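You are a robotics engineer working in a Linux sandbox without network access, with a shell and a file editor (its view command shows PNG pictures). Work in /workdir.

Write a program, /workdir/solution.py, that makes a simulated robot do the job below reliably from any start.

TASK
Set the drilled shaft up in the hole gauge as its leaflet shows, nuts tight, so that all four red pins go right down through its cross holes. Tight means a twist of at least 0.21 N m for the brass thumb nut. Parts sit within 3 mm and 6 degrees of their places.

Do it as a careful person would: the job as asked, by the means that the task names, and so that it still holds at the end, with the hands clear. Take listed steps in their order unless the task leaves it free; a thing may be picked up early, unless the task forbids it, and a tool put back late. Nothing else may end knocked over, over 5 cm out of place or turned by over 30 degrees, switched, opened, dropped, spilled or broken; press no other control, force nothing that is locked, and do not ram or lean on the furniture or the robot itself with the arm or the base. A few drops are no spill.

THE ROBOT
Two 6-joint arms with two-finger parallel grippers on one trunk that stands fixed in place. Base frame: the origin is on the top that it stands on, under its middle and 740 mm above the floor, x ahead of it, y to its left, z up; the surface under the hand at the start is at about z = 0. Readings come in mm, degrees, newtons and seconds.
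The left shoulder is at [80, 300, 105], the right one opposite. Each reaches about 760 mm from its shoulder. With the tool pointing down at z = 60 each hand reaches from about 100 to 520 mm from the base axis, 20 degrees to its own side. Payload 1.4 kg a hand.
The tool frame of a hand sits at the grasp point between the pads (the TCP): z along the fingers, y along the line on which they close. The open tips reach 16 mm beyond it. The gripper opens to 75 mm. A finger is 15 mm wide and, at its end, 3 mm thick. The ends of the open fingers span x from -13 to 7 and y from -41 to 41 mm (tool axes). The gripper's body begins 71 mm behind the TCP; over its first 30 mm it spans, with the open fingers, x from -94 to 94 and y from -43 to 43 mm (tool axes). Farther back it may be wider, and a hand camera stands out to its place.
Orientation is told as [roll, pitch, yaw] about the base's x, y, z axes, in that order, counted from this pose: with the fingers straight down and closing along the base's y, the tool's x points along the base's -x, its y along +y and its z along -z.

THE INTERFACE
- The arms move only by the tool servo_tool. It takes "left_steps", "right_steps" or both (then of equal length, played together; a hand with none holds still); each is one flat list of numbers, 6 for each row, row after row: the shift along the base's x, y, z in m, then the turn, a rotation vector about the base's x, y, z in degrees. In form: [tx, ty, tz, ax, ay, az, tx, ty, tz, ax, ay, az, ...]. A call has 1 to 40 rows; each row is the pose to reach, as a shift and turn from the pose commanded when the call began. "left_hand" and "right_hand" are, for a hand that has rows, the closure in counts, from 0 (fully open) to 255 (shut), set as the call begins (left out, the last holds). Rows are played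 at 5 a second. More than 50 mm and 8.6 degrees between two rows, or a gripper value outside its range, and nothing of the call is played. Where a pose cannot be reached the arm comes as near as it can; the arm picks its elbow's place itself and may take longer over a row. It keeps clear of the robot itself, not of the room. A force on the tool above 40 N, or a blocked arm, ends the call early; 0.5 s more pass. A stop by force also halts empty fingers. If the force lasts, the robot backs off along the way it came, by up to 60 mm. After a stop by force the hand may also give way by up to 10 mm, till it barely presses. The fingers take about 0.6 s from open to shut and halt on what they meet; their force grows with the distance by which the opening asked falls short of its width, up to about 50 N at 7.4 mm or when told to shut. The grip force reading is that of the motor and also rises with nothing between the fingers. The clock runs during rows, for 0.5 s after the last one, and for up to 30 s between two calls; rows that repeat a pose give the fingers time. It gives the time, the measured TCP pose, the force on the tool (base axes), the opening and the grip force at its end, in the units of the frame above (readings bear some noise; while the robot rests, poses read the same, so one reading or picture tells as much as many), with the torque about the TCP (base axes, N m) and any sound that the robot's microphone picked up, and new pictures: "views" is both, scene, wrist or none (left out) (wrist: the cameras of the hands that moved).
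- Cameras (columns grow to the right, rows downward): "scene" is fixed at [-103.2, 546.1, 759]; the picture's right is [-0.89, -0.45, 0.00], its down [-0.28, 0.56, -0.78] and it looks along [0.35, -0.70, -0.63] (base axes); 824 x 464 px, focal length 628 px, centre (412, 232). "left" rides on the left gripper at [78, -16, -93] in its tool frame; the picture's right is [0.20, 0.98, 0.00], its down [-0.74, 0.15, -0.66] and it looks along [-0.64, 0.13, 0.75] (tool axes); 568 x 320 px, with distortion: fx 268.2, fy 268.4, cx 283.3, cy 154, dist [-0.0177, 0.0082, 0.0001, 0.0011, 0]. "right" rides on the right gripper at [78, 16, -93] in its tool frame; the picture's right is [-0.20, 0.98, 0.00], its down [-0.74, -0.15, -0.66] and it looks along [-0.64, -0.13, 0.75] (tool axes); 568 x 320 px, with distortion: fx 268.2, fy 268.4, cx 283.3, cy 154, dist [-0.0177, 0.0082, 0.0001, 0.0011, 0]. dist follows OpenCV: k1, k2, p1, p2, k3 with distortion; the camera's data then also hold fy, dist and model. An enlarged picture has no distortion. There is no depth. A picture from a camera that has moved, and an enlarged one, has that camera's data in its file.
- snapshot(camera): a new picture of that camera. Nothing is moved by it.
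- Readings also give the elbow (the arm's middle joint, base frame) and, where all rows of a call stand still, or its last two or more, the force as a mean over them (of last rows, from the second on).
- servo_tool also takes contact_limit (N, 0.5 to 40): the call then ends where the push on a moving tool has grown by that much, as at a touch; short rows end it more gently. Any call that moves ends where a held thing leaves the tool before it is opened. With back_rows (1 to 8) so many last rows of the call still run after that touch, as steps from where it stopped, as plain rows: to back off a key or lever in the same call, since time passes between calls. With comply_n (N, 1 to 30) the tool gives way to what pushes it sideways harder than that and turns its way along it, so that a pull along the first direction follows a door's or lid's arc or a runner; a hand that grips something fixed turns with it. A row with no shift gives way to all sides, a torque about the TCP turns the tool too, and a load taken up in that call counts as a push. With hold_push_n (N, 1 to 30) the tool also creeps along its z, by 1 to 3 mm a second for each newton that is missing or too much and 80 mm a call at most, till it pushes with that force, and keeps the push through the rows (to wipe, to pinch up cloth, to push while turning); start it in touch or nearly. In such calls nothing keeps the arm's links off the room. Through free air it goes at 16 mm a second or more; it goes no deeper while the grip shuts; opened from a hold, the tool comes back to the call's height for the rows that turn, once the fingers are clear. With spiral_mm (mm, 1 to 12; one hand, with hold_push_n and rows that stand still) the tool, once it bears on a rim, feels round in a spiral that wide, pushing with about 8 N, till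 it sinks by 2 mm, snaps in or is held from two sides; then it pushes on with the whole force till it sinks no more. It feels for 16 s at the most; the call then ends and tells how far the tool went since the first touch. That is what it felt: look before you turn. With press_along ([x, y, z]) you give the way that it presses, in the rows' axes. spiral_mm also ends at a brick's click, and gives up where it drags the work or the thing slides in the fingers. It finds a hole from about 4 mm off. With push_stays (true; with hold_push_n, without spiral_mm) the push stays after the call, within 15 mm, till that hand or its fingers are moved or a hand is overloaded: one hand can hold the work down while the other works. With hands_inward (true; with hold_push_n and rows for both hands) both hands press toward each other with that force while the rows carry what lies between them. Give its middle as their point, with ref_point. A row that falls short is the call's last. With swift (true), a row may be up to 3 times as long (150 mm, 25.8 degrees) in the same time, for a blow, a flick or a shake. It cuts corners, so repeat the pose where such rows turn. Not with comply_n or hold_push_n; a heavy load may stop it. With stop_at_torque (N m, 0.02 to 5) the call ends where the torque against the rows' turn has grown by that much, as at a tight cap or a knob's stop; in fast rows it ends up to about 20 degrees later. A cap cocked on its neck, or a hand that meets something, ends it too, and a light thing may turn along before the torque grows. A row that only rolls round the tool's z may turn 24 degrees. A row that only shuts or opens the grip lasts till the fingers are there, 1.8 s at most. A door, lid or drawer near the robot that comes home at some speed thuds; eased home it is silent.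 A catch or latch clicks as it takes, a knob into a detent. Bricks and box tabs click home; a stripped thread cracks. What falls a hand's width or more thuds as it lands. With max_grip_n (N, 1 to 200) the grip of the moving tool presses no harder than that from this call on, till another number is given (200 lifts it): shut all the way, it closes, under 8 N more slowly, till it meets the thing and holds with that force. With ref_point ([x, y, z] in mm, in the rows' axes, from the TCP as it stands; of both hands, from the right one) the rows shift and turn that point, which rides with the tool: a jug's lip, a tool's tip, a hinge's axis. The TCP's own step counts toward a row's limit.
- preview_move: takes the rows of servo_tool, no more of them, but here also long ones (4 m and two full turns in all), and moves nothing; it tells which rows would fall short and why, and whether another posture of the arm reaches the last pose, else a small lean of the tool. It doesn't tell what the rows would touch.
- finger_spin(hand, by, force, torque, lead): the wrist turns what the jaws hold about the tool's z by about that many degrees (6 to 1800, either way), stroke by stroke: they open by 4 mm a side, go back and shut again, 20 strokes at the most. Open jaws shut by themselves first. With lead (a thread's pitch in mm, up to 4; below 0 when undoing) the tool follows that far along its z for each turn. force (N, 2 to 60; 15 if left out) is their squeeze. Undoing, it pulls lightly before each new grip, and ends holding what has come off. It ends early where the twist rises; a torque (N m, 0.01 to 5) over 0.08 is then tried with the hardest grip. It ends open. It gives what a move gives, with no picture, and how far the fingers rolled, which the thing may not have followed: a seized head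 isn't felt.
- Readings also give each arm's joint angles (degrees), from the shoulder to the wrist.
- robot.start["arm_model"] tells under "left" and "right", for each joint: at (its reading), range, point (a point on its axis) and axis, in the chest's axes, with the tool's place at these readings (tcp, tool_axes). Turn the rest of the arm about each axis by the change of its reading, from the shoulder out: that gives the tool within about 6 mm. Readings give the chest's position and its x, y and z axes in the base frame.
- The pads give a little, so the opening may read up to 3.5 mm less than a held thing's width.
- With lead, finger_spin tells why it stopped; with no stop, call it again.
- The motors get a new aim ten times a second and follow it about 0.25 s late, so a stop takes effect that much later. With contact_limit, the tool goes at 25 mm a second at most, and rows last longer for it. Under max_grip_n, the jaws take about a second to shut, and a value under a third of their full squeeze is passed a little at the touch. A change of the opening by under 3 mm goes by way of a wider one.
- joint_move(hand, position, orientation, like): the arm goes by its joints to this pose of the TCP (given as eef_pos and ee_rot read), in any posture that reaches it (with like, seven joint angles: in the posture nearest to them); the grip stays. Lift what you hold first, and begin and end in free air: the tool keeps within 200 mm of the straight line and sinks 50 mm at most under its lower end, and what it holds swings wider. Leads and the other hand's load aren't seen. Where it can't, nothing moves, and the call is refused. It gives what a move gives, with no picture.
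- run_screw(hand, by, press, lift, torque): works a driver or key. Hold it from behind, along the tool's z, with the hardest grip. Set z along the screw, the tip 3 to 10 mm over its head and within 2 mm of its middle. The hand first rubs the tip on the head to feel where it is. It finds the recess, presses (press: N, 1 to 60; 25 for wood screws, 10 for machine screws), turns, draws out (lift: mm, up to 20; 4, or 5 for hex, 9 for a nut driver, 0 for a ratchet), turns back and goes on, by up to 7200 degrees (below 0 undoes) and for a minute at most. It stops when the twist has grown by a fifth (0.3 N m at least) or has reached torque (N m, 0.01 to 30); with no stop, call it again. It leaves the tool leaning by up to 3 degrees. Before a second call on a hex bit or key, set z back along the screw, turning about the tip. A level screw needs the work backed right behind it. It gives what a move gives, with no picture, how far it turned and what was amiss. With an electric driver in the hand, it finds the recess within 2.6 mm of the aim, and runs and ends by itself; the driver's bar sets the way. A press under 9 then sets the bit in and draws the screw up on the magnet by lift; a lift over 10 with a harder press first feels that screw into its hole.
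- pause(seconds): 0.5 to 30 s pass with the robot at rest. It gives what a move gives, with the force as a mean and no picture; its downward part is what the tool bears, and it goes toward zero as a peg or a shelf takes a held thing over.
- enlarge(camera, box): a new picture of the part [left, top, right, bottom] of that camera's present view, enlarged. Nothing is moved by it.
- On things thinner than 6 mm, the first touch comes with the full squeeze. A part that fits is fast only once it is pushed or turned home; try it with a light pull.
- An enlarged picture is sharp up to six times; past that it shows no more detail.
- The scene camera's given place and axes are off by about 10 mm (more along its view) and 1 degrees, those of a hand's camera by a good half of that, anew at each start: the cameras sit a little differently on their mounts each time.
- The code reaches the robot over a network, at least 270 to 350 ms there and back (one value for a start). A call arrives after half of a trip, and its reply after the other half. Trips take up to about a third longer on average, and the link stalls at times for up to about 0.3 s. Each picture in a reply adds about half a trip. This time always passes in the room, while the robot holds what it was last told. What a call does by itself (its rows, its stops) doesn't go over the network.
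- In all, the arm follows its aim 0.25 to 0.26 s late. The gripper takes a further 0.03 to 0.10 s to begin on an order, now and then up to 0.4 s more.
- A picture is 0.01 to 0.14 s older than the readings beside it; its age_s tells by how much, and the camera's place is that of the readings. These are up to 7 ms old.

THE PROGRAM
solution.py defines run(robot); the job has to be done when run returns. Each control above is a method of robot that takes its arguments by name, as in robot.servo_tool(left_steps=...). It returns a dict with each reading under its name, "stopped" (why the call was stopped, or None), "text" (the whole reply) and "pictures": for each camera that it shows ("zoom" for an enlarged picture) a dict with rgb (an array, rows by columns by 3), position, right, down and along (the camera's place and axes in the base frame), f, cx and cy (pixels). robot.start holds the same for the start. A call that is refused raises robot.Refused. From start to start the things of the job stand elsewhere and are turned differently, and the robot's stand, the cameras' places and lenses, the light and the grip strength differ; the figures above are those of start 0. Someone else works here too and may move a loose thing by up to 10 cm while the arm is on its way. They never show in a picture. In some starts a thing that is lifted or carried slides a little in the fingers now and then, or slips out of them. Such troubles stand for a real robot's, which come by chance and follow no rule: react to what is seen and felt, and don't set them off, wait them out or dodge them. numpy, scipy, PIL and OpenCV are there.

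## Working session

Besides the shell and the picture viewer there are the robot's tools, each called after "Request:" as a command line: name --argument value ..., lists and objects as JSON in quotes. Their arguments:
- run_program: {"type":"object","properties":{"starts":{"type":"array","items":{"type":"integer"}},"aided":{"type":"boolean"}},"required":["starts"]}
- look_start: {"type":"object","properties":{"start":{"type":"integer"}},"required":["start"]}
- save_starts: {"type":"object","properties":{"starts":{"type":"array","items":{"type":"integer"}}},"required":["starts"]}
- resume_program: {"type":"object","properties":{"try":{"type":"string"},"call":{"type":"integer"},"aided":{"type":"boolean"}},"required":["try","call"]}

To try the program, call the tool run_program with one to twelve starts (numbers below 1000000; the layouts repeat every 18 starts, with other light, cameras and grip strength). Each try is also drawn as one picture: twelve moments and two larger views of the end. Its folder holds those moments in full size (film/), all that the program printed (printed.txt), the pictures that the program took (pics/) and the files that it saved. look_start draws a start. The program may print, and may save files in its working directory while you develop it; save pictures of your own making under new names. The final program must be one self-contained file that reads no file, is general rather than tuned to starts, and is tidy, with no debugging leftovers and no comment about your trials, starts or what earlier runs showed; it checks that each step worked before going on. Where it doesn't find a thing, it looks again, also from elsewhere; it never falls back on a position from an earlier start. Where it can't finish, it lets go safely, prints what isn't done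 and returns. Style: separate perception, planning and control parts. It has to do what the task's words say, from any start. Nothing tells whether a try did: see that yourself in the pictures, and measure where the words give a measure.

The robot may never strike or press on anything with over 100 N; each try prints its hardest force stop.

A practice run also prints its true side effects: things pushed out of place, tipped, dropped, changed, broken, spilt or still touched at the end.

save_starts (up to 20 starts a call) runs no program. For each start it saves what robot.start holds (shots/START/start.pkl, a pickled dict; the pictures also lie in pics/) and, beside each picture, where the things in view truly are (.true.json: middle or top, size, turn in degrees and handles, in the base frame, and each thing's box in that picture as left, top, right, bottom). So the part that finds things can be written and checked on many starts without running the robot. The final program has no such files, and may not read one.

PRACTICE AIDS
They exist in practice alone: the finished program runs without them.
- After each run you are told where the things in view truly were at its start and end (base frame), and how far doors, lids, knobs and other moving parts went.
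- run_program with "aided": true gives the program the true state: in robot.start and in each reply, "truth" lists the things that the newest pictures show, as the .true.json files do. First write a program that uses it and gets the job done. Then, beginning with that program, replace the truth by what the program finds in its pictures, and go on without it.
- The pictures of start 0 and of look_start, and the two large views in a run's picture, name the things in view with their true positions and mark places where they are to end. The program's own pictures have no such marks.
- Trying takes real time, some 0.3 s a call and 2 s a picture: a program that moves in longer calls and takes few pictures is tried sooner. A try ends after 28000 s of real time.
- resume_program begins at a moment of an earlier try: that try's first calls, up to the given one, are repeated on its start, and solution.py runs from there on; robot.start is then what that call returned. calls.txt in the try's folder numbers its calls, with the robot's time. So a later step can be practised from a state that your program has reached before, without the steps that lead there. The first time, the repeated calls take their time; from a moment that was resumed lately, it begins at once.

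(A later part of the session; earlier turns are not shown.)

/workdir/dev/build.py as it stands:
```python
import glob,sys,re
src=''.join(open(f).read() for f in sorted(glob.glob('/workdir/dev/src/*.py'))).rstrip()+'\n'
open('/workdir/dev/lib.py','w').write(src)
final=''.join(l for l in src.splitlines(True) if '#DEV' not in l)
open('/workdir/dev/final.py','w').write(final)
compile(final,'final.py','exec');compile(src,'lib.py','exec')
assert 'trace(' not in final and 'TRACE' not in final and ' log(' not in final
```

View /workdir/runs/035_start137/film.png

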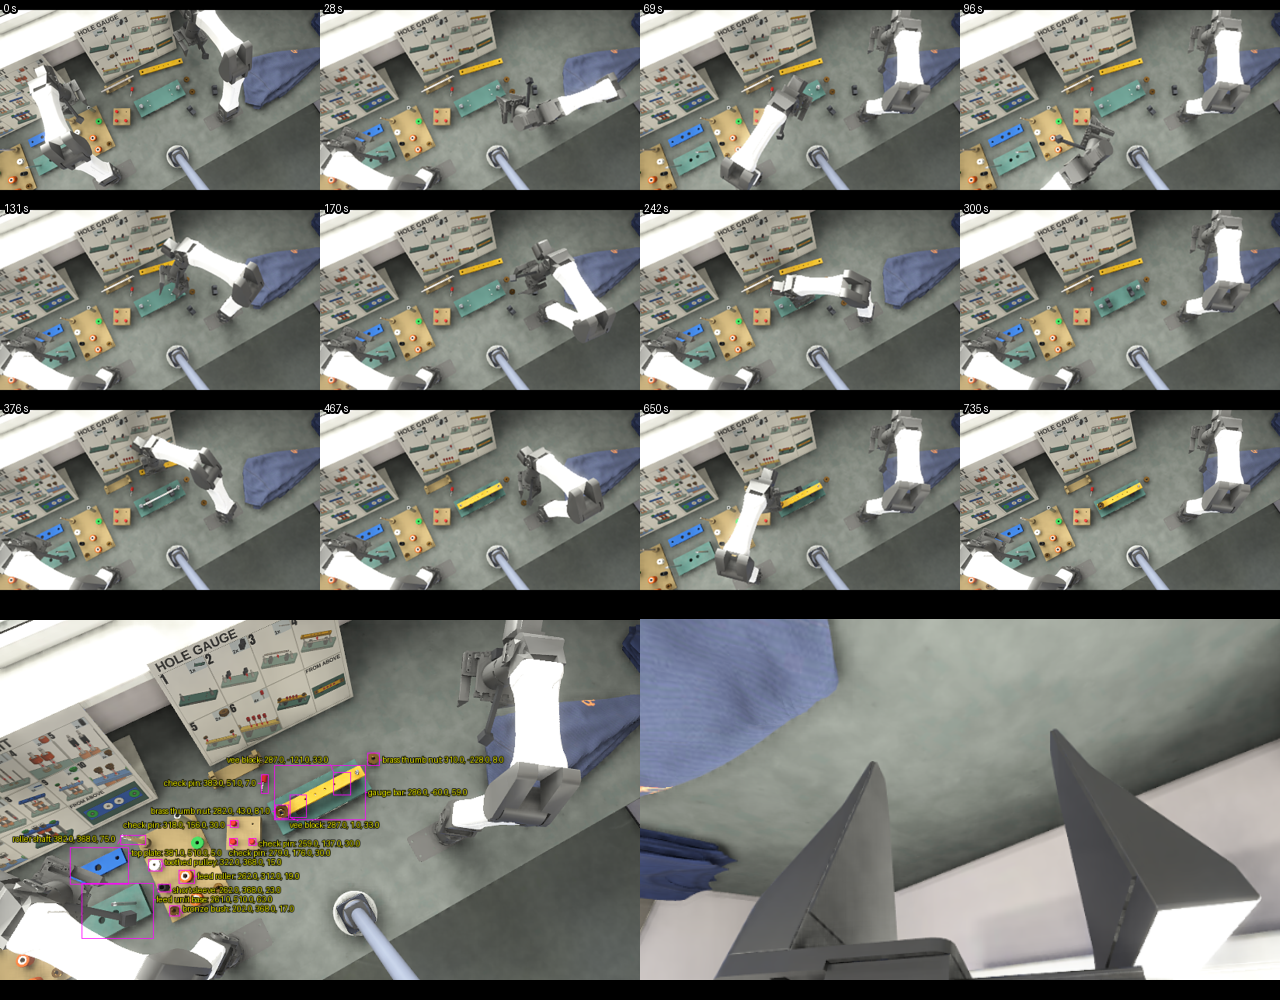

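```bash
cd /workdir/dev; cat src/40_bench.py
```

```text
# ======================================================================================
# Perception: finding things and keeping track of them
# ======================================================================================

CELL = 2.5          # of the maps on which footprints are sought
NEAR = 250          # from within this distance a picture shows a thing's details
ROUND = 30          # footprints shorter than this are taken as discs
ASLANT = 0.8        # the share of its edges that a picture must bear out for a thing in any attitude


class View:
    """What a hand's camera shows from one posture: its whole picture and enlarged parts."""

    def __init__(self, picture, model, joints, opening, enlarge):
        self.pictures, self.model, self.joints, self.enlarge = [picture], model, joints, enlarge
        self.fingers, self._free = finger_cover(opening), None

    @property
    def camera(self):
        return self.model.camera(self.joints)

    def zoom(self, points, border):
        """Adds an enlarged picture of points in the room, with a border around them, unless there is one."""
        whole, points = self.pictures[0], carry(inverse(self.camera), points)
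        pixels, border = whole.project(points), border * whole.focal[0] / max(points[:, 2].mean(), 50)
        low, high = (np.clip(corner, 0, whole.size) for corner in (pixels.min(0) - border, pixels.max(0) + border))
        share = max(((high - low) / whole.size).max(), 0.17)
        if share < 0.75 and not any(p.focal[0] * share > 0.7 * whole.focal[0] and p.contains(p.project(points), 8).all()
                                    for p in self.pictures):
            size = (share * whole.size).astype(int)
            corner = np.clip((low + high - size) / 2, 1, whole.size - size - 1).astype(int)
            self.pictures.append(self.enlarge(np.r_[corner, corner + size].tolist()))

    def shows(self, points):
        """The pixels of points in the room, and whether the hand leaves them in sight."""
        whole = self.pictures[0]
        if self._free is None:
            columns, rows = np.meshgrid(*(np.arange(2, size, 4) for size in whole.size))
            ends = carry(self.model.mount, 300 * whole.rays(np.c_[columns.ravel(), rows.ravel()]))
            self._free = ~self.fingers.hides(self.model.mount[:3, 3], ends, 1.5).reshape(rows.shape)
        points = carry(inverse(self.camera), points)
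        pixels = whole.project(points)
        cells = np.clip(pixels / 4, 0, np.array(self._free.shape[::-1]) - 1).astype(int)
        return pixels, whole.contains(pixels, 2) & (points[..., 2] > 30) & self._free[cells[..., 1], cells[..., 0]]

    def fit(self, shape, guess, covariance, covers=(), reaches=(4, 2, 1, 0.5), begins=()):
        """As fit_shape, with all poses in the room, from the best of some begins; covers lists (shape, pose)."""
        camera = self.camera
        back = inverse(camera)
        covers = [(self.fingers, inverse(self.model.mount), 1.0)] + [(c, back @ place, -0.4) for c, place in covers]
        guess, prior = back @ guess, np.linalg.inv(covariance)

        def merit(fit):
            move = as_move(inverse(guess) @ fit.pose)
            return fit.merit * (1 - 0.008 * move @ prior @ move)

        rough = [fit_shape(shape, guess, covariance, self.pictures, covers, reaches[:2], back @ begin)
                 for begin in begins]
        begin = max(rough, key=merit).pose if rough else None
        fit = fit_shape(shape, guess, covariance, self.pictures, covers, reaches[bool(rough):], begin)
        fit.pose = camera @ fit.pose
        return fit


def scatter(place, covariance, count):
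    """A pose, and others spread around it as its covariance suggests."""
    moves = np.random.default_rng(0).normal(0, 1.2, (count // 2, 6)) @ np.linalg.cholesky(covariance).T
    return [place] + [place @ small_move(sign * move) for move in moves for sign in (1, -1)]


def rolls(place):
    """A shaft's pose, turned about its axis through all that looks different."""
    return [place @ pose(rotation=rot_x(roll)) for roll in range(-90, 90, 10)]


def refine_shaft(view, fit, covers):
    """Improves a shaft's fit by trying it farther along its axis and turned about it, as its outline hides both."""
    for stage in ("along", "about", "along"):
        if 0.35 < fit.score < 0.9:
            begins = rolls(fit.pose) if stage == "about" else [fit.pose @ pose(x * X) for x in np.arange(-52, 53, 4.33)]
            covariance = spread((60 if stage == "along" else 3, 1.5, 1.5), (60 if stage == "about" else 8, 1, 1))
            other = view.fit(SHAFT.shape, fit.pose, covariance, covers, (3, 1.5, 0.8, 0.5), begins)
            if other.score > fit.score + 0.03 and other.seen > 0.7 * fit.seen:
                fit = other
    return fit


def refine_pin(view, fit, covers):
    """Turns a pin's fit end for end if the shank shows at the other end, as the head looks alike from both."""
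    covariance = spread(1, 3, pose(10 * Z))
    other = view.fit(PIN.shape, fit.pose @ pose(20 * Z, rot_x(180)), covariance, covers, (2, 1, 0.6))
    return other if other.score > fit.score - 0.03 and other.merit > 1.2 * fit.merit else fit


def tumbles(kind, frame, heart, eye):
    """Poses of a thing that rests aslant against others, where eye sees a footprint's frame and its heart."""
    if kind.size < 50:
        spins = range(0, 180, 30) if kind is VEE else [0]
        angles = itertools.product(range(0, 360, 30), range(15, 180, 30), spins)
        rotations, hearts = [rot_z(yaw) @ rot_x(tilt) @ rot_z(spin) for yaw, tilt, spin in angles], [heart]
    else:
        across = unit(np.cross(heart - eye, frame[:3, 0]))
        angles = itertools.product(range(-30, 31, 10), range(-60, 61, 30) if kind is BAR else [0])
        rotations = [turn(slant * across) @ frame[:3, :3] @ rot_x(roll) for slant, roll in angles]
        hearts = [eye + (heart - eye) * (level - eye[2]) / (heart[2] - eye[2]) for level in range(15, 80, 15)]
    return [pose(point, rotation) @ pose(-kind.heart) for point in hearts for rotation in rotations]


def level_spread(place, shift, height, tilt, yaw):
    """Covariance of a thing's pose from its deviations along and about the room's axes."""
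    return spread((shift, shift, height), (tilt, tilt, yaw), pose(rotation=place[:3, :3].T))


def level_grid(low, high, step, level):
    x, y = np.mgrid[low[0]:high[0]:step, low[1]:high[1]:step]
    return np.dstack([x, y, np.full(x.shape, float(level))])


def within(points, area):
    """Which points lie over an area, given by its low and its high corner."""
    return np.all((points[..., :2] >= area[0]) & (points[..., :2] <= area[1]), axis=-1)


def footprint_masks(footprint, yaw):
    """The inside of a footprint, and a band around it."""
    length, width = footprint
    reach = int((np.hypot(length, width) + 18) / CELL)
    x, y = np.tensordot(rot_z(-yaw)[:2, :2], CELL * np.mgrid[-reach:reach + 1, -reach:reach + 1], 1)
    gap = np.hypot(x, y) - length if length < ROUND else np.maximum(np.abs(x) - length, np.abs(y) - width)
    masks = ramp(-gap, 0, width / 2), (gap > 2) & (gap < 9 + min(width, 20) / 3)
    return [(mask / mask.sum()).astype(np.float32) for mask in masks]


def footprints(view, lie, area, most):
    """Where in an area (low and high corner) a lie's tint fills its footprint: (merit, frame), best first."""
    (length, width), (low, high) = lie.footprint, np.asarray(area, float)
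    grid = level_grid(low - length, high + length, CELL, lie.level)
    pixels, shown = view.shows(grid)
    grid = grid[..., :2]
    if not shown.any():
        return []
    tint = lie.tint(cv2.blur(view.pictures[0].rgb, (3, 3))).astype(np.float32)
    tint = cv2.remap(tint, pixels.astype(np.float32), None, cv2.INTER_LINEAR)
    maps = np.dstack([tint * shown, shown]).astype(np.float32)
    yaws = [0] if length < ROUND else np.arange(0, 90 if length == width else 180, np.clip(40 * width / length, 3, 10))
    merits = []
    for yaw in yaws:
        inside, around = (cv2.filter2D(maps, -1, mask, borderType=cv2.BORDER_CONSTANT)
                          for mask in footprint_masks(lie.footprint, yaw))
        merits.append((inside[..., 0] / (inside[..., 1] + 0.05) - around[..., 0] / (around[..., 1] + 0.05))
                      * ramp(inside[..., 1], 0.15, 0.7))
    merit = np.max(merits, axis=0) * within(grid, area)
    found = []
    while len(found) < most and merit.max() > 0.25:
        cell = np.unravel_index(merit.argmax(), merit.shape)
        frame = pose((*grid[cell], 0), rot_z(yaws[int(np.argmax([m[cell] for m in merits]))]))
        found.append((float(merit[cell]), frame))
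        x, y = np.moveaxis((grid - grid[cell]) @ frame[:2, :2], -1, 0)
        merit[(np.abs(x) < length + 5) & (np.abs(y) < width + 5)] = 0
    return found


class Thing:
    """A thing with its pose, the height at which its middle rests and the distance it was measured from."""

    def __init__(self, kind, place):
        self.kind, self.pose, self.distance = kind, place, np.inf
        self.level = self.middle[2]
        self.hemmed_in = False      # whether the fingers have failed to get round it

    @property
    def middle(self):
        return carry(self.pose, self.kind.middle)

    @property
    def heart(self):
        return carry(self.pose, self.kind.heart)

    @property
    def corners(self):
        return carry(self.pose, self.kind.shape.corners)

    @property
    def boxes(self):
        return [upright_box(*box, self.pose) for box in self.kind.boxes]


def find_base(view, area):
    """The best fit of the gauge's base in a view, or None."""
    fits = []
    for _, frame in footprints(view, BASE.lies[0], area, 2):
        covariance = level_spread(frame, 15, 15, 5, 5)
        fits.append(view.fit(BASE.shape, frame, covariance, (), (20, 10, 5, 2.5, 1.5)))
        if fits[-1].score < 0.8:
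            begins = scatter(frame, level_spread(frame, 15, 15, 2, 2), 24)
            fits.append(view.fit(BASE.shape, frame, covariance, (), (16, 8, 4, 2.5, 1.5), begins))
    return max((fit for fit in fits if fit.score > 0.65 and fit.seen > 0.5), key=lambda fit: fit.merit, default=None)


def sight_base(view, frame):
    """The fit of the base in a view, where it is known to be about at frame; or None."""
    fit = view.fit(BASE.shape, frame, spread(8, 3), (), (12, 6, 3, 1.5, 1))
    if fit.score < 0.75:
        fit = find_base(view, (frame[:2, 3] - 70, frame[:2, 3] + 70))
        if fit and fit.pose[:3, 0] @ frame[:3, 0] < 0:
            fit.pose = fit.pose @ pose(rotation=rot_z(180))
    return fit if fit and fit.score > 0.68 and fit.seen > 0.4 else None


class Bench:
    """What is known of the gauge, of the parts that sit in it and of those that lie around."""

    def __init__(self, frame):
        self.frame = frame
        self.gauge, self.loose, self.seated, self.held = BASE.shape, [], {}, None
        self.rest, self.hints, self.looks = [], [], []
        self.strayed, self.upset = set(), set()     # kinds that have been lost, and that may have toppled
        self.phantoms = []                          # things that a closer look did not bear out
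        x, y = frame[:2, 3]
        self.area = np.array([(50, y - 430), (x + 180, y + 290)])
        self.outskirts = self.area + [(-60, -140), (20, 140)]
        self.cells = level_grid(*self.outskirts, 20, 10)
        self.unseen = within(self.cells, self.area) * 1.0

    @property
    def things(self):
        return [Thing(BASE, self.frame)] + self.loose + list(self.seated.values())

    def missing(self, kind):
        return kind.count - sum(thing.kind is kind for thing in self.things + [self.held] if thing)

    @property
    def incomplete(self):
        return any(self.missing(kind) for kind in LOOSE_KINDS)

    def in_gauge(self, thing):
        return inverse(self.frame) @ thing.pose

    def spares(self, kind):
        return [thing for thing in self.loose if thing.kind is kind]

    def mark(self, seat, filled):
        """Notes whether a seat is filled; what sits in it helps to fix the gauge in pictures."""
        self.seated.pop(seat.name, None)
        if filled:
            self.seated[seat.name] = Thing(seat.kind, self.frame @ seat.pose)
        self.gauge = Shape()
        self.gauge.join(BASE.shape, pose())
        for other in SEATS:
            if other.name in self.seated:
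                self.gauge.join(other.kind.shape, other.pose)

    def covers(self, view, target, size, without=None):
        """The known things that may stand between the camera and a ball around a point."""
        eye = view.camera[:3, 3]
        return [(thing.kind.shape, thing.pose) for thing in self.things
                if thing is not without and line_distances(thing.middle, eye, target) < thing.kind.size + size]

    def measure(self, view, thing, guess, covariance, reaches, begins=()):
        covers = self.covers(view, thing.middle, thing.kind.size, thing)
        fit = view.fit(thing.kind.shape, guess, covariance, covers, reaches, begins)
        near = norm(thing.middle - view.camera[:3, 3]) < NEAR
        return refine_pin(view, fit, covers) if near and thing.kind is PIN and abs(guess[2, 2]) < 0.7 else fit

    def confirm(self, view, thing):
        """Measures a loose thing anew; gives whether it is there, or None if the view cannot tell."""
        distance = norm(thing.middle - view.camera[:3, 3])
        if distance > 400 or not view.shows(thing.middle)[1]:
            return None
        guess = shifted(thing.pose, (thing.level - thing.middle[2]) * Z)
        covariance = level_spread(guess, 4, 1.5, 2, 3 if thing.kind.size > 50 else 8)
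        if thing.kind is SHAFT:
            covariance[3, 3] = 12 ** 2
        begins = scatter(guess, covariance, 0 if distance > NEAR else 40 if thing.kind is SHAFT else 10)
        fit = self.measure(view, thing, guess, covariance, (4, 2, 1.2, 0.7), begins)
        if thing.kind is SHAFT and distance < NEAR:
            fit = refine_shaft(view, fit, self.covers(view, thing.middle, SHAFT.size, thing))
        trace('confirm', thing.kind, view, fit, distance, guess)  #DEV
        doubtful = thing.kind in (VEE, NUT) and distance < NEAR and fit.score < 0.85
        if doubtful and self.reconsider(view, thing, fit.score):
            return True
        if fit.seen > 0.3 and fit.score > thing.kind.found - 0.1:
            if distance < thing.distance + 20:
                thing.pose, thing.distance = fit.pose, distance
            return True
        return False if fit.seen > 0.6 and fit.score < 0.55 * thing.kind.found and distance < 290 else None

    def reconsider(self, view, thing, score):
        """Tries all ways in which a thing may lie where it is; gives whether one beats a score and is taken over."""
        kind = thing.kind
        if kind not in self.upset:
            return False
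        frame = pose((*thing.heart[:2], thing.level - thing.middle[2] + thing.corners[:, 2].min()))
        fit, other = max((self.identify(view, kind, lie, frame, thing) for lie in kind.lies),
                         key=lambda pair: pair[0].score)
        trace('cand', thing.kind, view, fit, -1, frame)  #DEV
        if fit.score < ASLANT:
            fit, other = self.identify_aslant(view, kind, kind.lies[0], frame, thing)
        if fit.seen < 0.5 or fit.score < max(score + 0.07, ASLANT):
            return False
        thing.pose, thing.level, thing.distance = other.pose, other.level, other.distance
        return True

    def sight_gauge(self, view, frame, seat=None):
        """The gauge's pose as a view shows it, where it is about at frame and a seat may be filled; or None."""
        covers = [(thing.kind.shape, thing.pose) for thing in self.loose + [self.held]
                  if thing and norm(thing.middle - frame[:3, 3]) < 200]
        covers += [(seat.kind.shape, frame @ seat.pose)] if seat else []
        covariance = spread(2.5, 0.8)
        fit = view.fit(self.gauge, frame, covariance, covers, (4, 2, 1, 0.6))
        if fit.score < 0.72:
            fit = view.fit(self.gauge, frame, covariance, covers, (4, 2, 1, 0.6), scatter(frame, 2 * covariance, 12))
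        trace('gauge', self.gauge, view, fit, as_move(inverse(frame) @ fit.pose), frame)  #DEV
        return fit.pose if fit.score > 0.45 else None

    def sight_seat(self, view, frame, seat):
        """The pose, in the gauge's frame, of a part that stands in or on a seat; None if none is seen."""
        guess = frame @ seat.pose
        covariance = level_spread(guess, 1.0, seat.entry, 1.0 if seat.kind is BAR else 2.5, 2)
        begins = [shifted(guess, height * Z) for height in np.arange(0, seat.entry + 2, 3)]
        if seat.kind is SHAFT:
            covariance = spread((1, 0.7, 2), (40, 1, 1))
            begins += rolls(guess)
        view.zoom(np.vstack([carry(begin, np.clip(seat.kind.shape.corners, -45, 45)) for begin in begins]), 6)
        fit = view.fit(seat.kind.shape, guess, covariance, [(self.gauge, frame)], (3, 1.5, 0.8, 0.5), begins)
        if seat.kind is PIN:
            fit = refine_pin(view, fit, [(self.gauge, frame)])
        trace('check', seat.kind, view, fit, np.array(misfit(seat, inverse(frame) @ fit.pose)), guess)  #DEV
        return inverse(frame) @ fit.pose if fit.score > seat.kind.found - 0.1 and fit.seen > 0.25 else None

    def sight_load(self, view, tool, load):
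        """The pose in the hand of the held thing, which may have slid from where it was; or None."""
        kind, guess, pads = self.held.kind, tool @ load, inverse(load) @ pose(8 * Z)
        view.zoom(carry(guess, np.clip(kind.shape.corners, -45, 45)), 10)
        covariance = spread((1.5, 0.7, 1.5), (4 if kind is SHAFT else 1.5, 3, 1.5), pads)
        covers = self.covers(view, carry(guess, kind.middle), kind.size)
        fit = view.fit(kind.shape, guess, covariance, covers, (3, 1.5, 0.8, 0.5))
        if fit.score < 0.88:
            covariance = spread((5, 0.7, 5), (15 if kind is SHAFT else 1.5, 6 if kind.size > 50 else 15, 1.5), pads)
            slid = view.fit(kind.shape, guess, covariance, covers, (3, 1.5, 0.8, 0.5), scatter(guess, covariance, 40))
            if slid.score > max(fit.score + 0.06, 0.75) and slid.support > fit.support:
                fit = slid
        trace('load', kind, view, fit, as_move(inverse(tool) @ fit.pose @ inverse(load)), guess)  #DEV
        return inverse(tool) @ fit.pose if fit.score > 0.5 else None

    def solids(self, kind, without=None):
        """The robot's feet and the known things, but for what a kind is kept in."""
        things = [thing for thing in self.things if thing is not without and (thing.kind, kind) != (HOLDER, PIN)]
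        rest = [] if kind is SHAFT else self.rest
        return Obstacles(ROBOT_BOXES + [box for thing in things for box in thing.boxes] + rest)

    def taken(self, point, kind):
        """Whether a point lies in or close to something else than a thing of a kind that is sought."""
        return self.solids(kind).clearance(np.r_[point, 0][None], -99) < 5

    def hidden(self, view, point):
        """Whether a known thing stands between the camera and a point."""
        return any(shape.hides(carry(inverse(place), view.camera[:3, 3]), carry(inverse(place), [point]), -0.5)[0]
                   for shape, place in self.covers(view, point, 0))

    def haunts(self, kind):
        """The lies in which a kind is sought, each with its area; what has fallen may lie on other things."""
        area = self.outskirts if kind in self.strayed else self.area
        if kind not in self.upset:
            return [(lie, area) for lie in kind.lies if not lie.fallen]
        plate = Thing(BASE, self.frame).corners[:, :2]
        floors = [(0, area), (PLATE, plate)]
        floors += [(thing.corners[:, 2].max(), thing.corners[:, :2])
                   for thing in self.spares(HOLDER) + self.spares(BAR)]
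        if kind in (BAR, SHAFT):
            floors.append((PLATE + 31, plate))
        if "bar" in self.seated:
            floors.append((BAR_LEVEL + 12, plate))
        return [(lie._replace(level=lie.level + top, poses=[shifted(place, top * Z) for place in lie.poses]),
                 (outline.min(0), outline.max(0)))
                for top, outline in floors for lie in kind.lies if not (top and lie.kept)]

    def identify(self, view, kind, lie, frame, without=None):
        """The best fit among the poses that share a footprint, and the thing in that pose."""
        things = [Thing(kind, frame @ place) for place in lie.poses]
        view.zoom(np.vstack([thing.corners for thing in things]), 5)
        covers = self.covers(view, things[0].middle, kind.size, without)
        spreads = [level_spread(thing.pose, 5, 1.5, 2, 3 if kind.size > 50 else 10) for thing in things]
        rough = [view.fit(kind.shape, thing.pose, covariance, covers, (6, 3, 1.5))
                 for thing, covariance in zip(things, spreads)]
        best = int(np.argmax([fit.merit for fit in rough]))
        thing, begins = things[best], scatter(rough[best].pose, spreads[best] / 3, 16 * (kind is SHAFT))
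        fit = view.fit(kind.shape, thing.pose, spreads[best], covers, (2, 1.5, 1, 0.6), begins)
        if kind is SHAFT:
            fit = refine_shaft(view, fit, covers)
        thing.pose, thing.distance = fit.pose, norm(thing.middle - view.camera[:3, 3])
        return fit, thing

    def identify_aslant(self, view, kind, lie, frame, without=None):
        """As identify, for a thing that may lean in any way on the table or on known things."""
        eye, heart = view.camera[:3, 3], frame[:3, 3] + lie.level * Z
        covers, supports = self.covers(view, heart, kind.size, without), self.solids(kind, without)
        fits = [Fit(place) for place in tumbles(kind, frame, heart, eye)]
        for keep, reaches, slack in ((24, (7, 4), 20), (5, (4, 2.5, 1.5), 12), (1, (2, 1.2, 0.6), 7)):
            fits = [view.fit(kind.shape, fit.pose, level_spread(fit.pose, 6, 12, 15, 15), covers, reaches)
                    for fit in fits]
            fits = [fit for fit in fits if abs(supports.clearance(kind.spheres_at(fit.pose))) < slack]
            fits = sorted(fits, key=lambda fit: -fit.merit)[:keep] or [Fit(frame)]
        fit = refine_shaft(view, fits[0], covers) if kind is SHAFT else fits[0]
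        trace('cand', kind, view, fit, -2, frame)  #DEV
        thing = Thing(kind, fit.pose)
        thing.distance = norm(thing.middle - eye)
        return fit, thing

    def leads(self, view, kind):
        """Where a view hints at a thing of a kind: (merit, lie, frame, outline of the footprint), best first."""
        leads = []
        for lie, area in self.haunts(kind):
            for merit, frame in footprints(view, lie, area, kind.count + 1):
                heart = frame[:3, 3] + lie.level * Z
                if not self.taken(heart, kind) and (kind.size > 50 or not self.hidden(view, heart)):
                    outline = np.array([(1, 0), (-1, 0), (0, 1), (0, -1)]) * lie.footprint @ frame[:3, :2].T
                    leads.append((merit, lie, frame, heart + outline))
        return sorted(leads, key=lambda lead: -lead[0])

    def discover(self, view, kind):
        """Adds the things of a kind that a view shows well, and notes where it hints at others."""
        def apart(point, others):
            return all(norm(unit(point - eye) - unit(other - eye)) * norm(point - eye) > 9 for other in others)

        eye, found, clear = view.camera[:3, 3], [], []
        for merit, lie, frame, outline in self.leads(view, kind):
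            heart = outline.mean(0)
            if norm(heart - eye) < 400 and merit > 0.35 and view.shows(heart + 0.8 * (outline - heart))[1].all():
                fit, thing = self.identify(view, kind, lie, frame)
                trace('cand', kind, view, fit, merit, frame)  #DEV
                found.append((fit.score - 0.03 * lie.fallen, fit, thing))
                clear.append((lie, frame, heart))
                merit *= max(fit.score, 0.6 * (kind in self.upset))
            self.hints.append((merit, kind, heart + 1.15 * (outline - heart)))
        settled, tried = [thing.heart for rank, _, thing in found if rank > 0.82], []
        for lie, frame, heart in clear if kind in self.upset else ():
            if len(tried) < 2 and apart(heart, settled + tried):
                tried.append(heart)
                fit, thing = self.identify_aslant(view, kind, lie, frame)
                if fit.score > ASLANT:
                    found.append((fit.score - 0.08, fit, thing))
        least, hearts = kind.found if len(self.looks) > 10 else max(kind.found, 0.72), []
        for _, fit, thing in sorted(found, key=lambda entry: -entry[0]):
            refuted = sum(other.kind is kind and norm(other.heart - thing.heart) < 15 for other in self.phantoms)
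            if (fit.score > least + 0.04 * min(refuted, 3) and fit.seen > (0.45 if kind is PIN else 0.7)
                    and self.missing(kind) and apart(thing.heart, hearts)):
                hearts.append(thing.heart)
                self.loose.append(thing)
                if kind is SHAFT and not self.rest and thing.level > 20:
                    level = pose((*thing.middle[:2], 21), rot_z(heading(fit.pose[:3, 0])))
                    self.rest = [upright_box(*box, level) for box in SHAFT_REST]

    def review(self, view):
        """Checks the loose things in a view and looks in it for those that are missing."""
        for thing in list(self.loose):
            if self.confirm(view, thing) is False:
                self.lose(thing, thing.middle)
        for kind in LOOSE_KINDS:
            if self.missing(kind):
                self.discover(view, kind)
        distances = np.linalg.norm(self.cells - view.camera[:3, 3], axis=-1)
        self.unseen *= np.where(view.shows(self.cells)[1], 0.1 + 0.9 * ramp(distances, 300, 480), 1)

    def lose(self, thing, point, fallen=False):
        """Gives up what is known of a thing, which is likely to be near a point."""
        if fallen:
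            self.upset.add(thing.kind)
        else:
            self.phantoms.append(thing)
        self.loose = [other for other in self.loose if other is not thing]
        self.strayed.add(thing.kind)
        self.unseen = 0.2 * self.unseen + np.exp(-(np.linalg.norm(self.cells[..., :2] - point[:2], axis=-1) / 110) ** 2)
        self.hints, self.looks = [], []

    def doubt(self, kind):
        """Makes the next search for a kind go over everything anew."""
        self.strayed.add(kind)
        self.upset.add(kind)
        self.unseen[:] = 1
        self.hints, self.looks = [], []
```

```bash
cd /workdir; sed -n 160,205p runs/035_start137/calls.txt | tr '\n' ';'; echo; sed -n 256,292p runs/035_start137/calls.txt | tr '\n' ';'; echo; ls runs/035_start137/pics | grep png | tail -75 | tr '\n' ' '; cat dev/mont.py; cat dev/sol.sh; cat dev/harness.py
```

```text
160 419.2 s servo_tool;161 419.7 s enlarge;162 422.9 s servo_tool;163 424.6 s servo_tool;164 427.4 s servo_tool;165 428.0 s enlarge;166 440.0 s servo_tool;167 440.4 s enlarge;168 443.6 s servo_tool;169 452.9 s servo_tool;170 454.7 s servo_tool;171 455.3 s enlarge;172 467.4 s servo_tool;173 467.9 s enlarge;174 471.8 s servo_tool;175 476.0 s servo_tool;176 476.5 s enlarge;177 478.4 s servo_tool;178 481.5 s servo_tool;179 482.0 s enlarge;180 484.8 s servo_tool;181 486.6 s servo_tool;182 489.5 s servo_tool;183 496.1 s servo_tool;184 496.9 s enlarge;185 497.8 s enlarge;186 498.8 s enlarge;187 510.5 s servo_tool;188 511.0 s enlarge;189 515.0 s servo_tool;190 518.8 s servo_tool;191 519.4 s enlarge;192 521.3 s servo_tool;193 524.3 s servo_tool;194 524.8 s enlarge;195 530.5 s servo_tool;196 531.0 s enlarge;197 535.1 s servo_tool;198 535.6 s enlarge;199 539.3 s servo_tool;200 539.8 s enlarge;201 543.5 s servo_tool;202 544.0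 s enlarge;203 547.7 s servo_tool;204 548.2 s enlarge;205 552.0 s servo_tool;
256 661.6 s enlarge;257 663.5 s servo_tool;258 673.0 s servo_tool;259 674.4 s servo_tool;260 676.0 s servo_tool;261 679.9 s servo_tool;262 682.1 s servo_tool;263 682.6 s enlarge;264 684.5 s servo_tool;265 687.4 s servo_tool;266 689.0 s servo_tool;267 689.6 s enlarge;268 691.4 s servo_tool;269 694.3 s servo_tool;270 696.2 s servo_tool;271 696.7 s enlarge;272 698.6 s servo_tool;273 701.5 s servo_tool;274 703.3 s servo_tool;275 703.9 s enlarge;276 705.8 s servo_tool;277 708.7 s servo_tool;278 710.5 s servo_tool;279 711.1 s enlarge;280 712.8 s servo_tool;281 715.7 s servo_tool;282 717.5 s servo_tool;283 718.1 s enlarge;284 719.9 s servo_tool;285 722.8 s servo_tool;286 724.7 s servo_tool;287 725.2 s enlarge;288 727.1 s servo_tool;289 730.0 s servo_tool;290 735.1 s servo_tool;
211_right.png 213_zoom.png 215_right.png 216_zoom.png 218_right.png 219_zoom.png 220_right.png 223_right.png 225_zoom.png 226_zoom.png 227_zoom.png 228_right.png 229_zoom.png 231_right.png 232_zoom.png 234_right.png 236_zoom.png 237_right.png 238_zoom.png 239_right.png 240_zoom.png 241_right.png 242_zoom.png 243_right.png 244_zoom.png 245_right.png 246_zoom.png 247_right.png 249_zoom.png 250_right.png 251_zoom.png 254_right.png 255_zoom.png 256_right.png 257_zoom.png 259_left.png 261_zoom.png 263_left.png 264_zoom.png 267_left.png 268_zoom.png 271_left.png 272_zoom.png 274_left.png 275_zoom.png 277_left.png 278_zoom.png 279_left.png 280_zoom.png 283_left.png 284_zoom.png 287_left.png 288_zoom.png 291_left.png 292_zoom.png 295_left.png 297_zoom.png 299_left.png 300_zoom.png 301_left.png 302_zoom.png 308_left.png 309_zoom.png 313_left.png 314_zoom.png 317_left.png 318_zoom.png 321_left.png 322_zoom.png 325_left.png 326_zoom.png 329_left.png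 330_zoom.png 334_left.png 335_zoom.png import sys
from PIL import Image,ImageDraw
def mont(files,out,cols=2,scale=1):
    ims=[Image.open(f).convert('RGB') for f in files]
    ims=[i.resize((int(i.width*scale),int(i.height*scale)),Image.LANCZOS) if scale!=1 else i for i in ims]
    w=max(i.width for i in ims);h=max(i.height for i in ims)
    W=Image.new('RGB',(w*cols,h*((len(ims)+cols-1)//cols)))
    for k,i in enumerate(ims):
        W.paste(i,((k%cols)*w,(k//cols)*h)); ImageDraw.Draw(W).text(((k%cols)*w+3,(k//cols)*h+3),files[k].split('/')[-1],fill=(255,0,255))
    W.save(out)
if __name__=='__main__':
    mont(sys.argv[4:],'/workdir/pics/'+sys.argv[1]+'.png',int(sys.argv[2]),float(sys.argv[3]))
#!/bin/bash
cd /workdir/dev; python3 build.py
if [ -z "$1" ]; then L="from harness import run"; else L="import harness; run=harness.resume('/workdir/runs/$1/state_$2.pkl')"; fi
printf "import sys\nsys.path.insert(0,'/workdir/dev')\n$L\n" > /workdir/solution.py
cd /workdir; python3 -c "import solution"
"""dev harness: runs lib with tracing into log.txt and overlay jpgs"""
from dbg import *
import sys,lib,os,time,traceback,copy
class Log:
    def __init__(s,robot): s.f=open('log.txt','a');s.n=0;s.plays=[];s.job=None;s.robot=robot;s.clock=0;s.t0=time.time();os.makedirs('ov',exist_ok=True)
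    def w(s,*a): print('%4.0f'%s.clock,*a,file=s.f,flush=True)
    def pic(s,tag,view,items):
        s.n+=1;back=inverse(view.camera);it=[(sh,back@T) for sh,T in items];cv=[(view.fingers,inverse(view.model.mount),0)]
        ps=[view.pictures[0]]
        if len(view.pictures)>1 and items:
            c=carry(it[0][1],it[0][0].corners.mean(0));ps.append(min(view.pictures[:0:-1],key=lambda p:norm(p.project(c)-p.size/2)))
        ims=[draw(p,it,1,cv) for p in ps];h=max(i.shape[0] for i in ims)
        cv2.imwrite('ov/%03d.jpg'%s.n,np.hstack([np.pad(i,((0,h-i.shape[0]),(0,0),(0,0))) for i in ims])[...,::-1],[1,92]);return '#%d'%s.n
    def dump(s,tag,k,view,fit,guess):
        ps=[]
        for p in view.pictures[:1]+view.pictures[1:][-2:]:
            q=copy.copy(p);q.rgb=cv2.imencode('.jpg',p.rgb.astype(np.uint8),[1,97,cv2.IMWRITE_JPEG_SAMPLING_FACTOR,cv2.IMWRITE_JPEG_SAMPLING_FACTOR_444])[1];ps.append(q)
        b=s.job.bench
        with open('views.pkl','ab') as f: pickle.dump(dict(n=s.n,tag=tag,kind=getattr(k,'name','gauge'),pics=ps,model=view.model,joints=view.joints,opening=s.job.arms[view.model.side].opening,pose=fit.pose,score=fit.score,guess=guess,frame=b.frame,seated=list(b.seated),loose=[(t.kind.name,t.pose) for t in b.loose]),f)
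    def __call__(s,tag,*a):
        r1=lambda x:np.round(np.asarray(x,float),1).tolist()
        if tag=='job': s.job=a[0]
        elif tag=='play':
            arm=a[0];s.clock=arm.reply['clock'];s.plays.append((s.clock,arm.side,a[1],sys._getframe(3).f_code.co_name,sys._getframe(4).f_code.co_name,arm.aim,arm.joints,arm.load is not None))
            if arm.reply['stopped']: s.w('STOP',arm.side,arm.reply['stopped'],arm.opening,r1(arm.tool[:3,3]))
        elif tag=='spin':
            arm=a[0];s.clock=arm.reply['clock'];s.w('spin',a[1],'|',arm.reply['stopped'],'|',[l for l in arm.reply['text'].split('\n') if not l.startswith(('left_','right_','chest','clock'))],r1(arm.tool[:3,3]),arm.joints.round(),arm.opening)
        elif tag in('cand','confirm','at grip','load','check','gauge'):
            k,view,fit,x,guess=a;sh=k if tag=='gauge' else k.shape
            p=s.pic(tag,view,[(sh,fit.pose)]) if tag!='confirm' or len(view.pictures)>1 or fit.score<.6 else ''
            if p and tag!='gauge' or fit.score<.75 and tag=='gauge': s.dump(tag,k,view,fit,guess)
            s.w('   ',tag,getattr(k,'name',''),'s%.2f v%.2f'%(fit.score,fit.seen),r1(fit.pose[:3,3]) if tag in('cand','confirm') else '',r1(x) if tag!='cand' else round(x,2),p)
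        elif tag=='sight':
            seat,m,cmd,arm=a;s.w('  sight',seat.name,r1(m),'cmd',r1(cmd[:3,3]-seat.pose[:3,3]),'F',arm.reply[arm.side+'_ft_force'],'w',arm.opening)
        elif tag=='search':
            side,t,view,b=a;s.w('search',side,r1(t),{k.name:b.missing(k) for k in LOOSE_KINDS if b.missing(k)},s.pic(tag,view,[(t.kind.shape,t.pose) for t in b.loose]) if view else None)
        elif tag=='plan':
            try:
                j=copy.copy(s.job.__dict__);j['move']=None;j['arms']={h:{k:v for k,v in x.__dict__.items() if k not in('robot','reply')} for h,x in s.job.arms.items()};j['active']=s.job.active and s.job.active.side
                P=pickle.Pickler(open('state_%d.pkl'%s.calls,'wb'));K=(BASE,)+LOOSE_KINDS;P.persistent_id=lambda o:K.index(o) if isinstance(o,Kind) else None;P.dump(j)
            except Exception as e: s.w('nopickle',e)
        elif tag=='move':
            seat,m=a;seat=m and m.seat or seat
            tl=lambda h:angle_between((h.pose@m.grip.tool)[:3,2],-Z)*(1 if (h.pose@m.grip.tool)[2,0]>-.05 else -1)
            s.w('MOVE call',s.calls,'real %.0f'%(time.time()-s.t0),seat.name,m and '%s c%.0f from %s tilt %.0f>%.0f open %.0f>%.0f w%.0f %s'%(m.side,m.cost,m.thing.pose[:3,3].round(),tl(m.take),tl(m.put),m.take.opening,m.put.opening,m.grip.width,'short %.0f'%(m.put.pose[2,3]-seat.pose[2,3]) if m.seat else 'relay %s'%m.put.pose[:3,3].round()))
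        elif tag=='calibrated': m,f,n,mis=a;s.w('calibrated',m.side,n,'%.2f'%mis,'frame',r1(f[:3,3]),'%.1f'%heading(f[:3,0]),'off',r1(m.offsets),'mount',r1(as_move(inverse(MOUNTS[m.side])@m.mount)))
        elif tag=='route':
            if a[0]<-6 or a[1]>1: s.w('   route %.0f'%a[0],a[1])
        else: s.w(tag,*[r1(x) if isinstance(x,np.ndarray) else x for x in a])
class Calls:
    def __init__(s,robot,log): s._r=robot;s._l=log;log.calls=0
    def __getattr__(s,k):
        v=getattr(s._r,k)
        if k in('start','Refused'): return v
        def f(**kw): s._l.calls+=1;return v(**kw)
        return f
def load_state(f):
    U=pickle.Unpickler(open(f,'rb'));U.persistent_load=lambda i:((BASE,)+LOOSE_KINDS)[i];st=U.load()
    for h,m in st['models'].items(): m.bounds=ArmModel(h).bounds
    b=st['bench'];b.__dict__.setdefault('phantoms',[]);st.setdefault('looks_left',300)
    for t in b.loose+list(b.seated.values()): t.__dict__.setdefault('hemmed_in',False)
    if not hasattr(b,'outskirts'): n=Bench(b.frame);b.outskirts,b.cells,b.unseen,b.hints=n.outskirts,n.cells,n.unseen,[]
    return st
def arm_drops(log):
    f='/workdir/dev/drops.txt';todo=open(f).read().split() if os.path.exists(f) else [];follow=lib.Arm.follow;rng=np.random.default_rng()
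    def dropping(arm,legs,pace=40,**o):
        name=arm.load is not None and log.job.bench.held.kind.name.replace(' ','_')
        if name not in todo: return follow(arm,legs,pace,**o)
        todo.remove(name);legs=[[arm.aim]+list(legs[0])]+list(legs[1:]);P=[j for leg in legs for j in arm.timed(leg,pace)]
        n=max(1,int(len(P)*rng.uniform(*((.62,.92) if 'late' in todo else (.15,.9)))));arm.play(P[:n]);log.w('DROP',name,(arm.tool@arm.load)[:3,3].round())
        arm.play((P[n:]+P[-1:]*2)[:2],opening=arm.opening+10);arm.grip(0);raise Stopped('emulated slip')
    lib.Arm.follow=dropping
def run(robot,body=None):
    log=Log(robot);lib.TRACE.append(log);arm_drops(log)
    try: (body or lib.run)(Calls(robot,log))
    except Exception as e: log.w('EXC',traceback.format_exc()[-900:]);print('EXC',repr(e))
    pickle.dump(log.plays,open('plays.pkl','wb'))
    log.w('END real %.0f cpu %.0f'%(time.time()-log.t0,time.process_time()))
    if log.job and log.job.bench: print('seated',len(log.job.bench.seated),'clock',log.clock)
def restore(robot,f):
    class R:
        start=None
        def __getattr__(s,k): return getattr(robot,k)
    r=R();r.start=robot.pause(seconds=.5);st=load_state(f);job=Job.__new__(Job);arms={}
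    for h,d in st['arms'].items():
        a=Arm.__new__(Arm);a.lead=np.zeros(3);a.astray=False;a.__dict__.update(d);a.robot=robot;a._take(r.start);arms[h]=a
    job.__dict__.update(st);job.arms=arms;job.active=arms.get(st['active']);trace('job',job);return job
def resume(f,then=None):
    def body(robot):
        job=restore(robot,f);robot._l.calls+=int(f.split('_')[-1][:-4])
        if then: return then(job)
        job.assemble();job.withdraw();print("undone",len(job.undone()))
    return lambda robot: run(robot,body)
```

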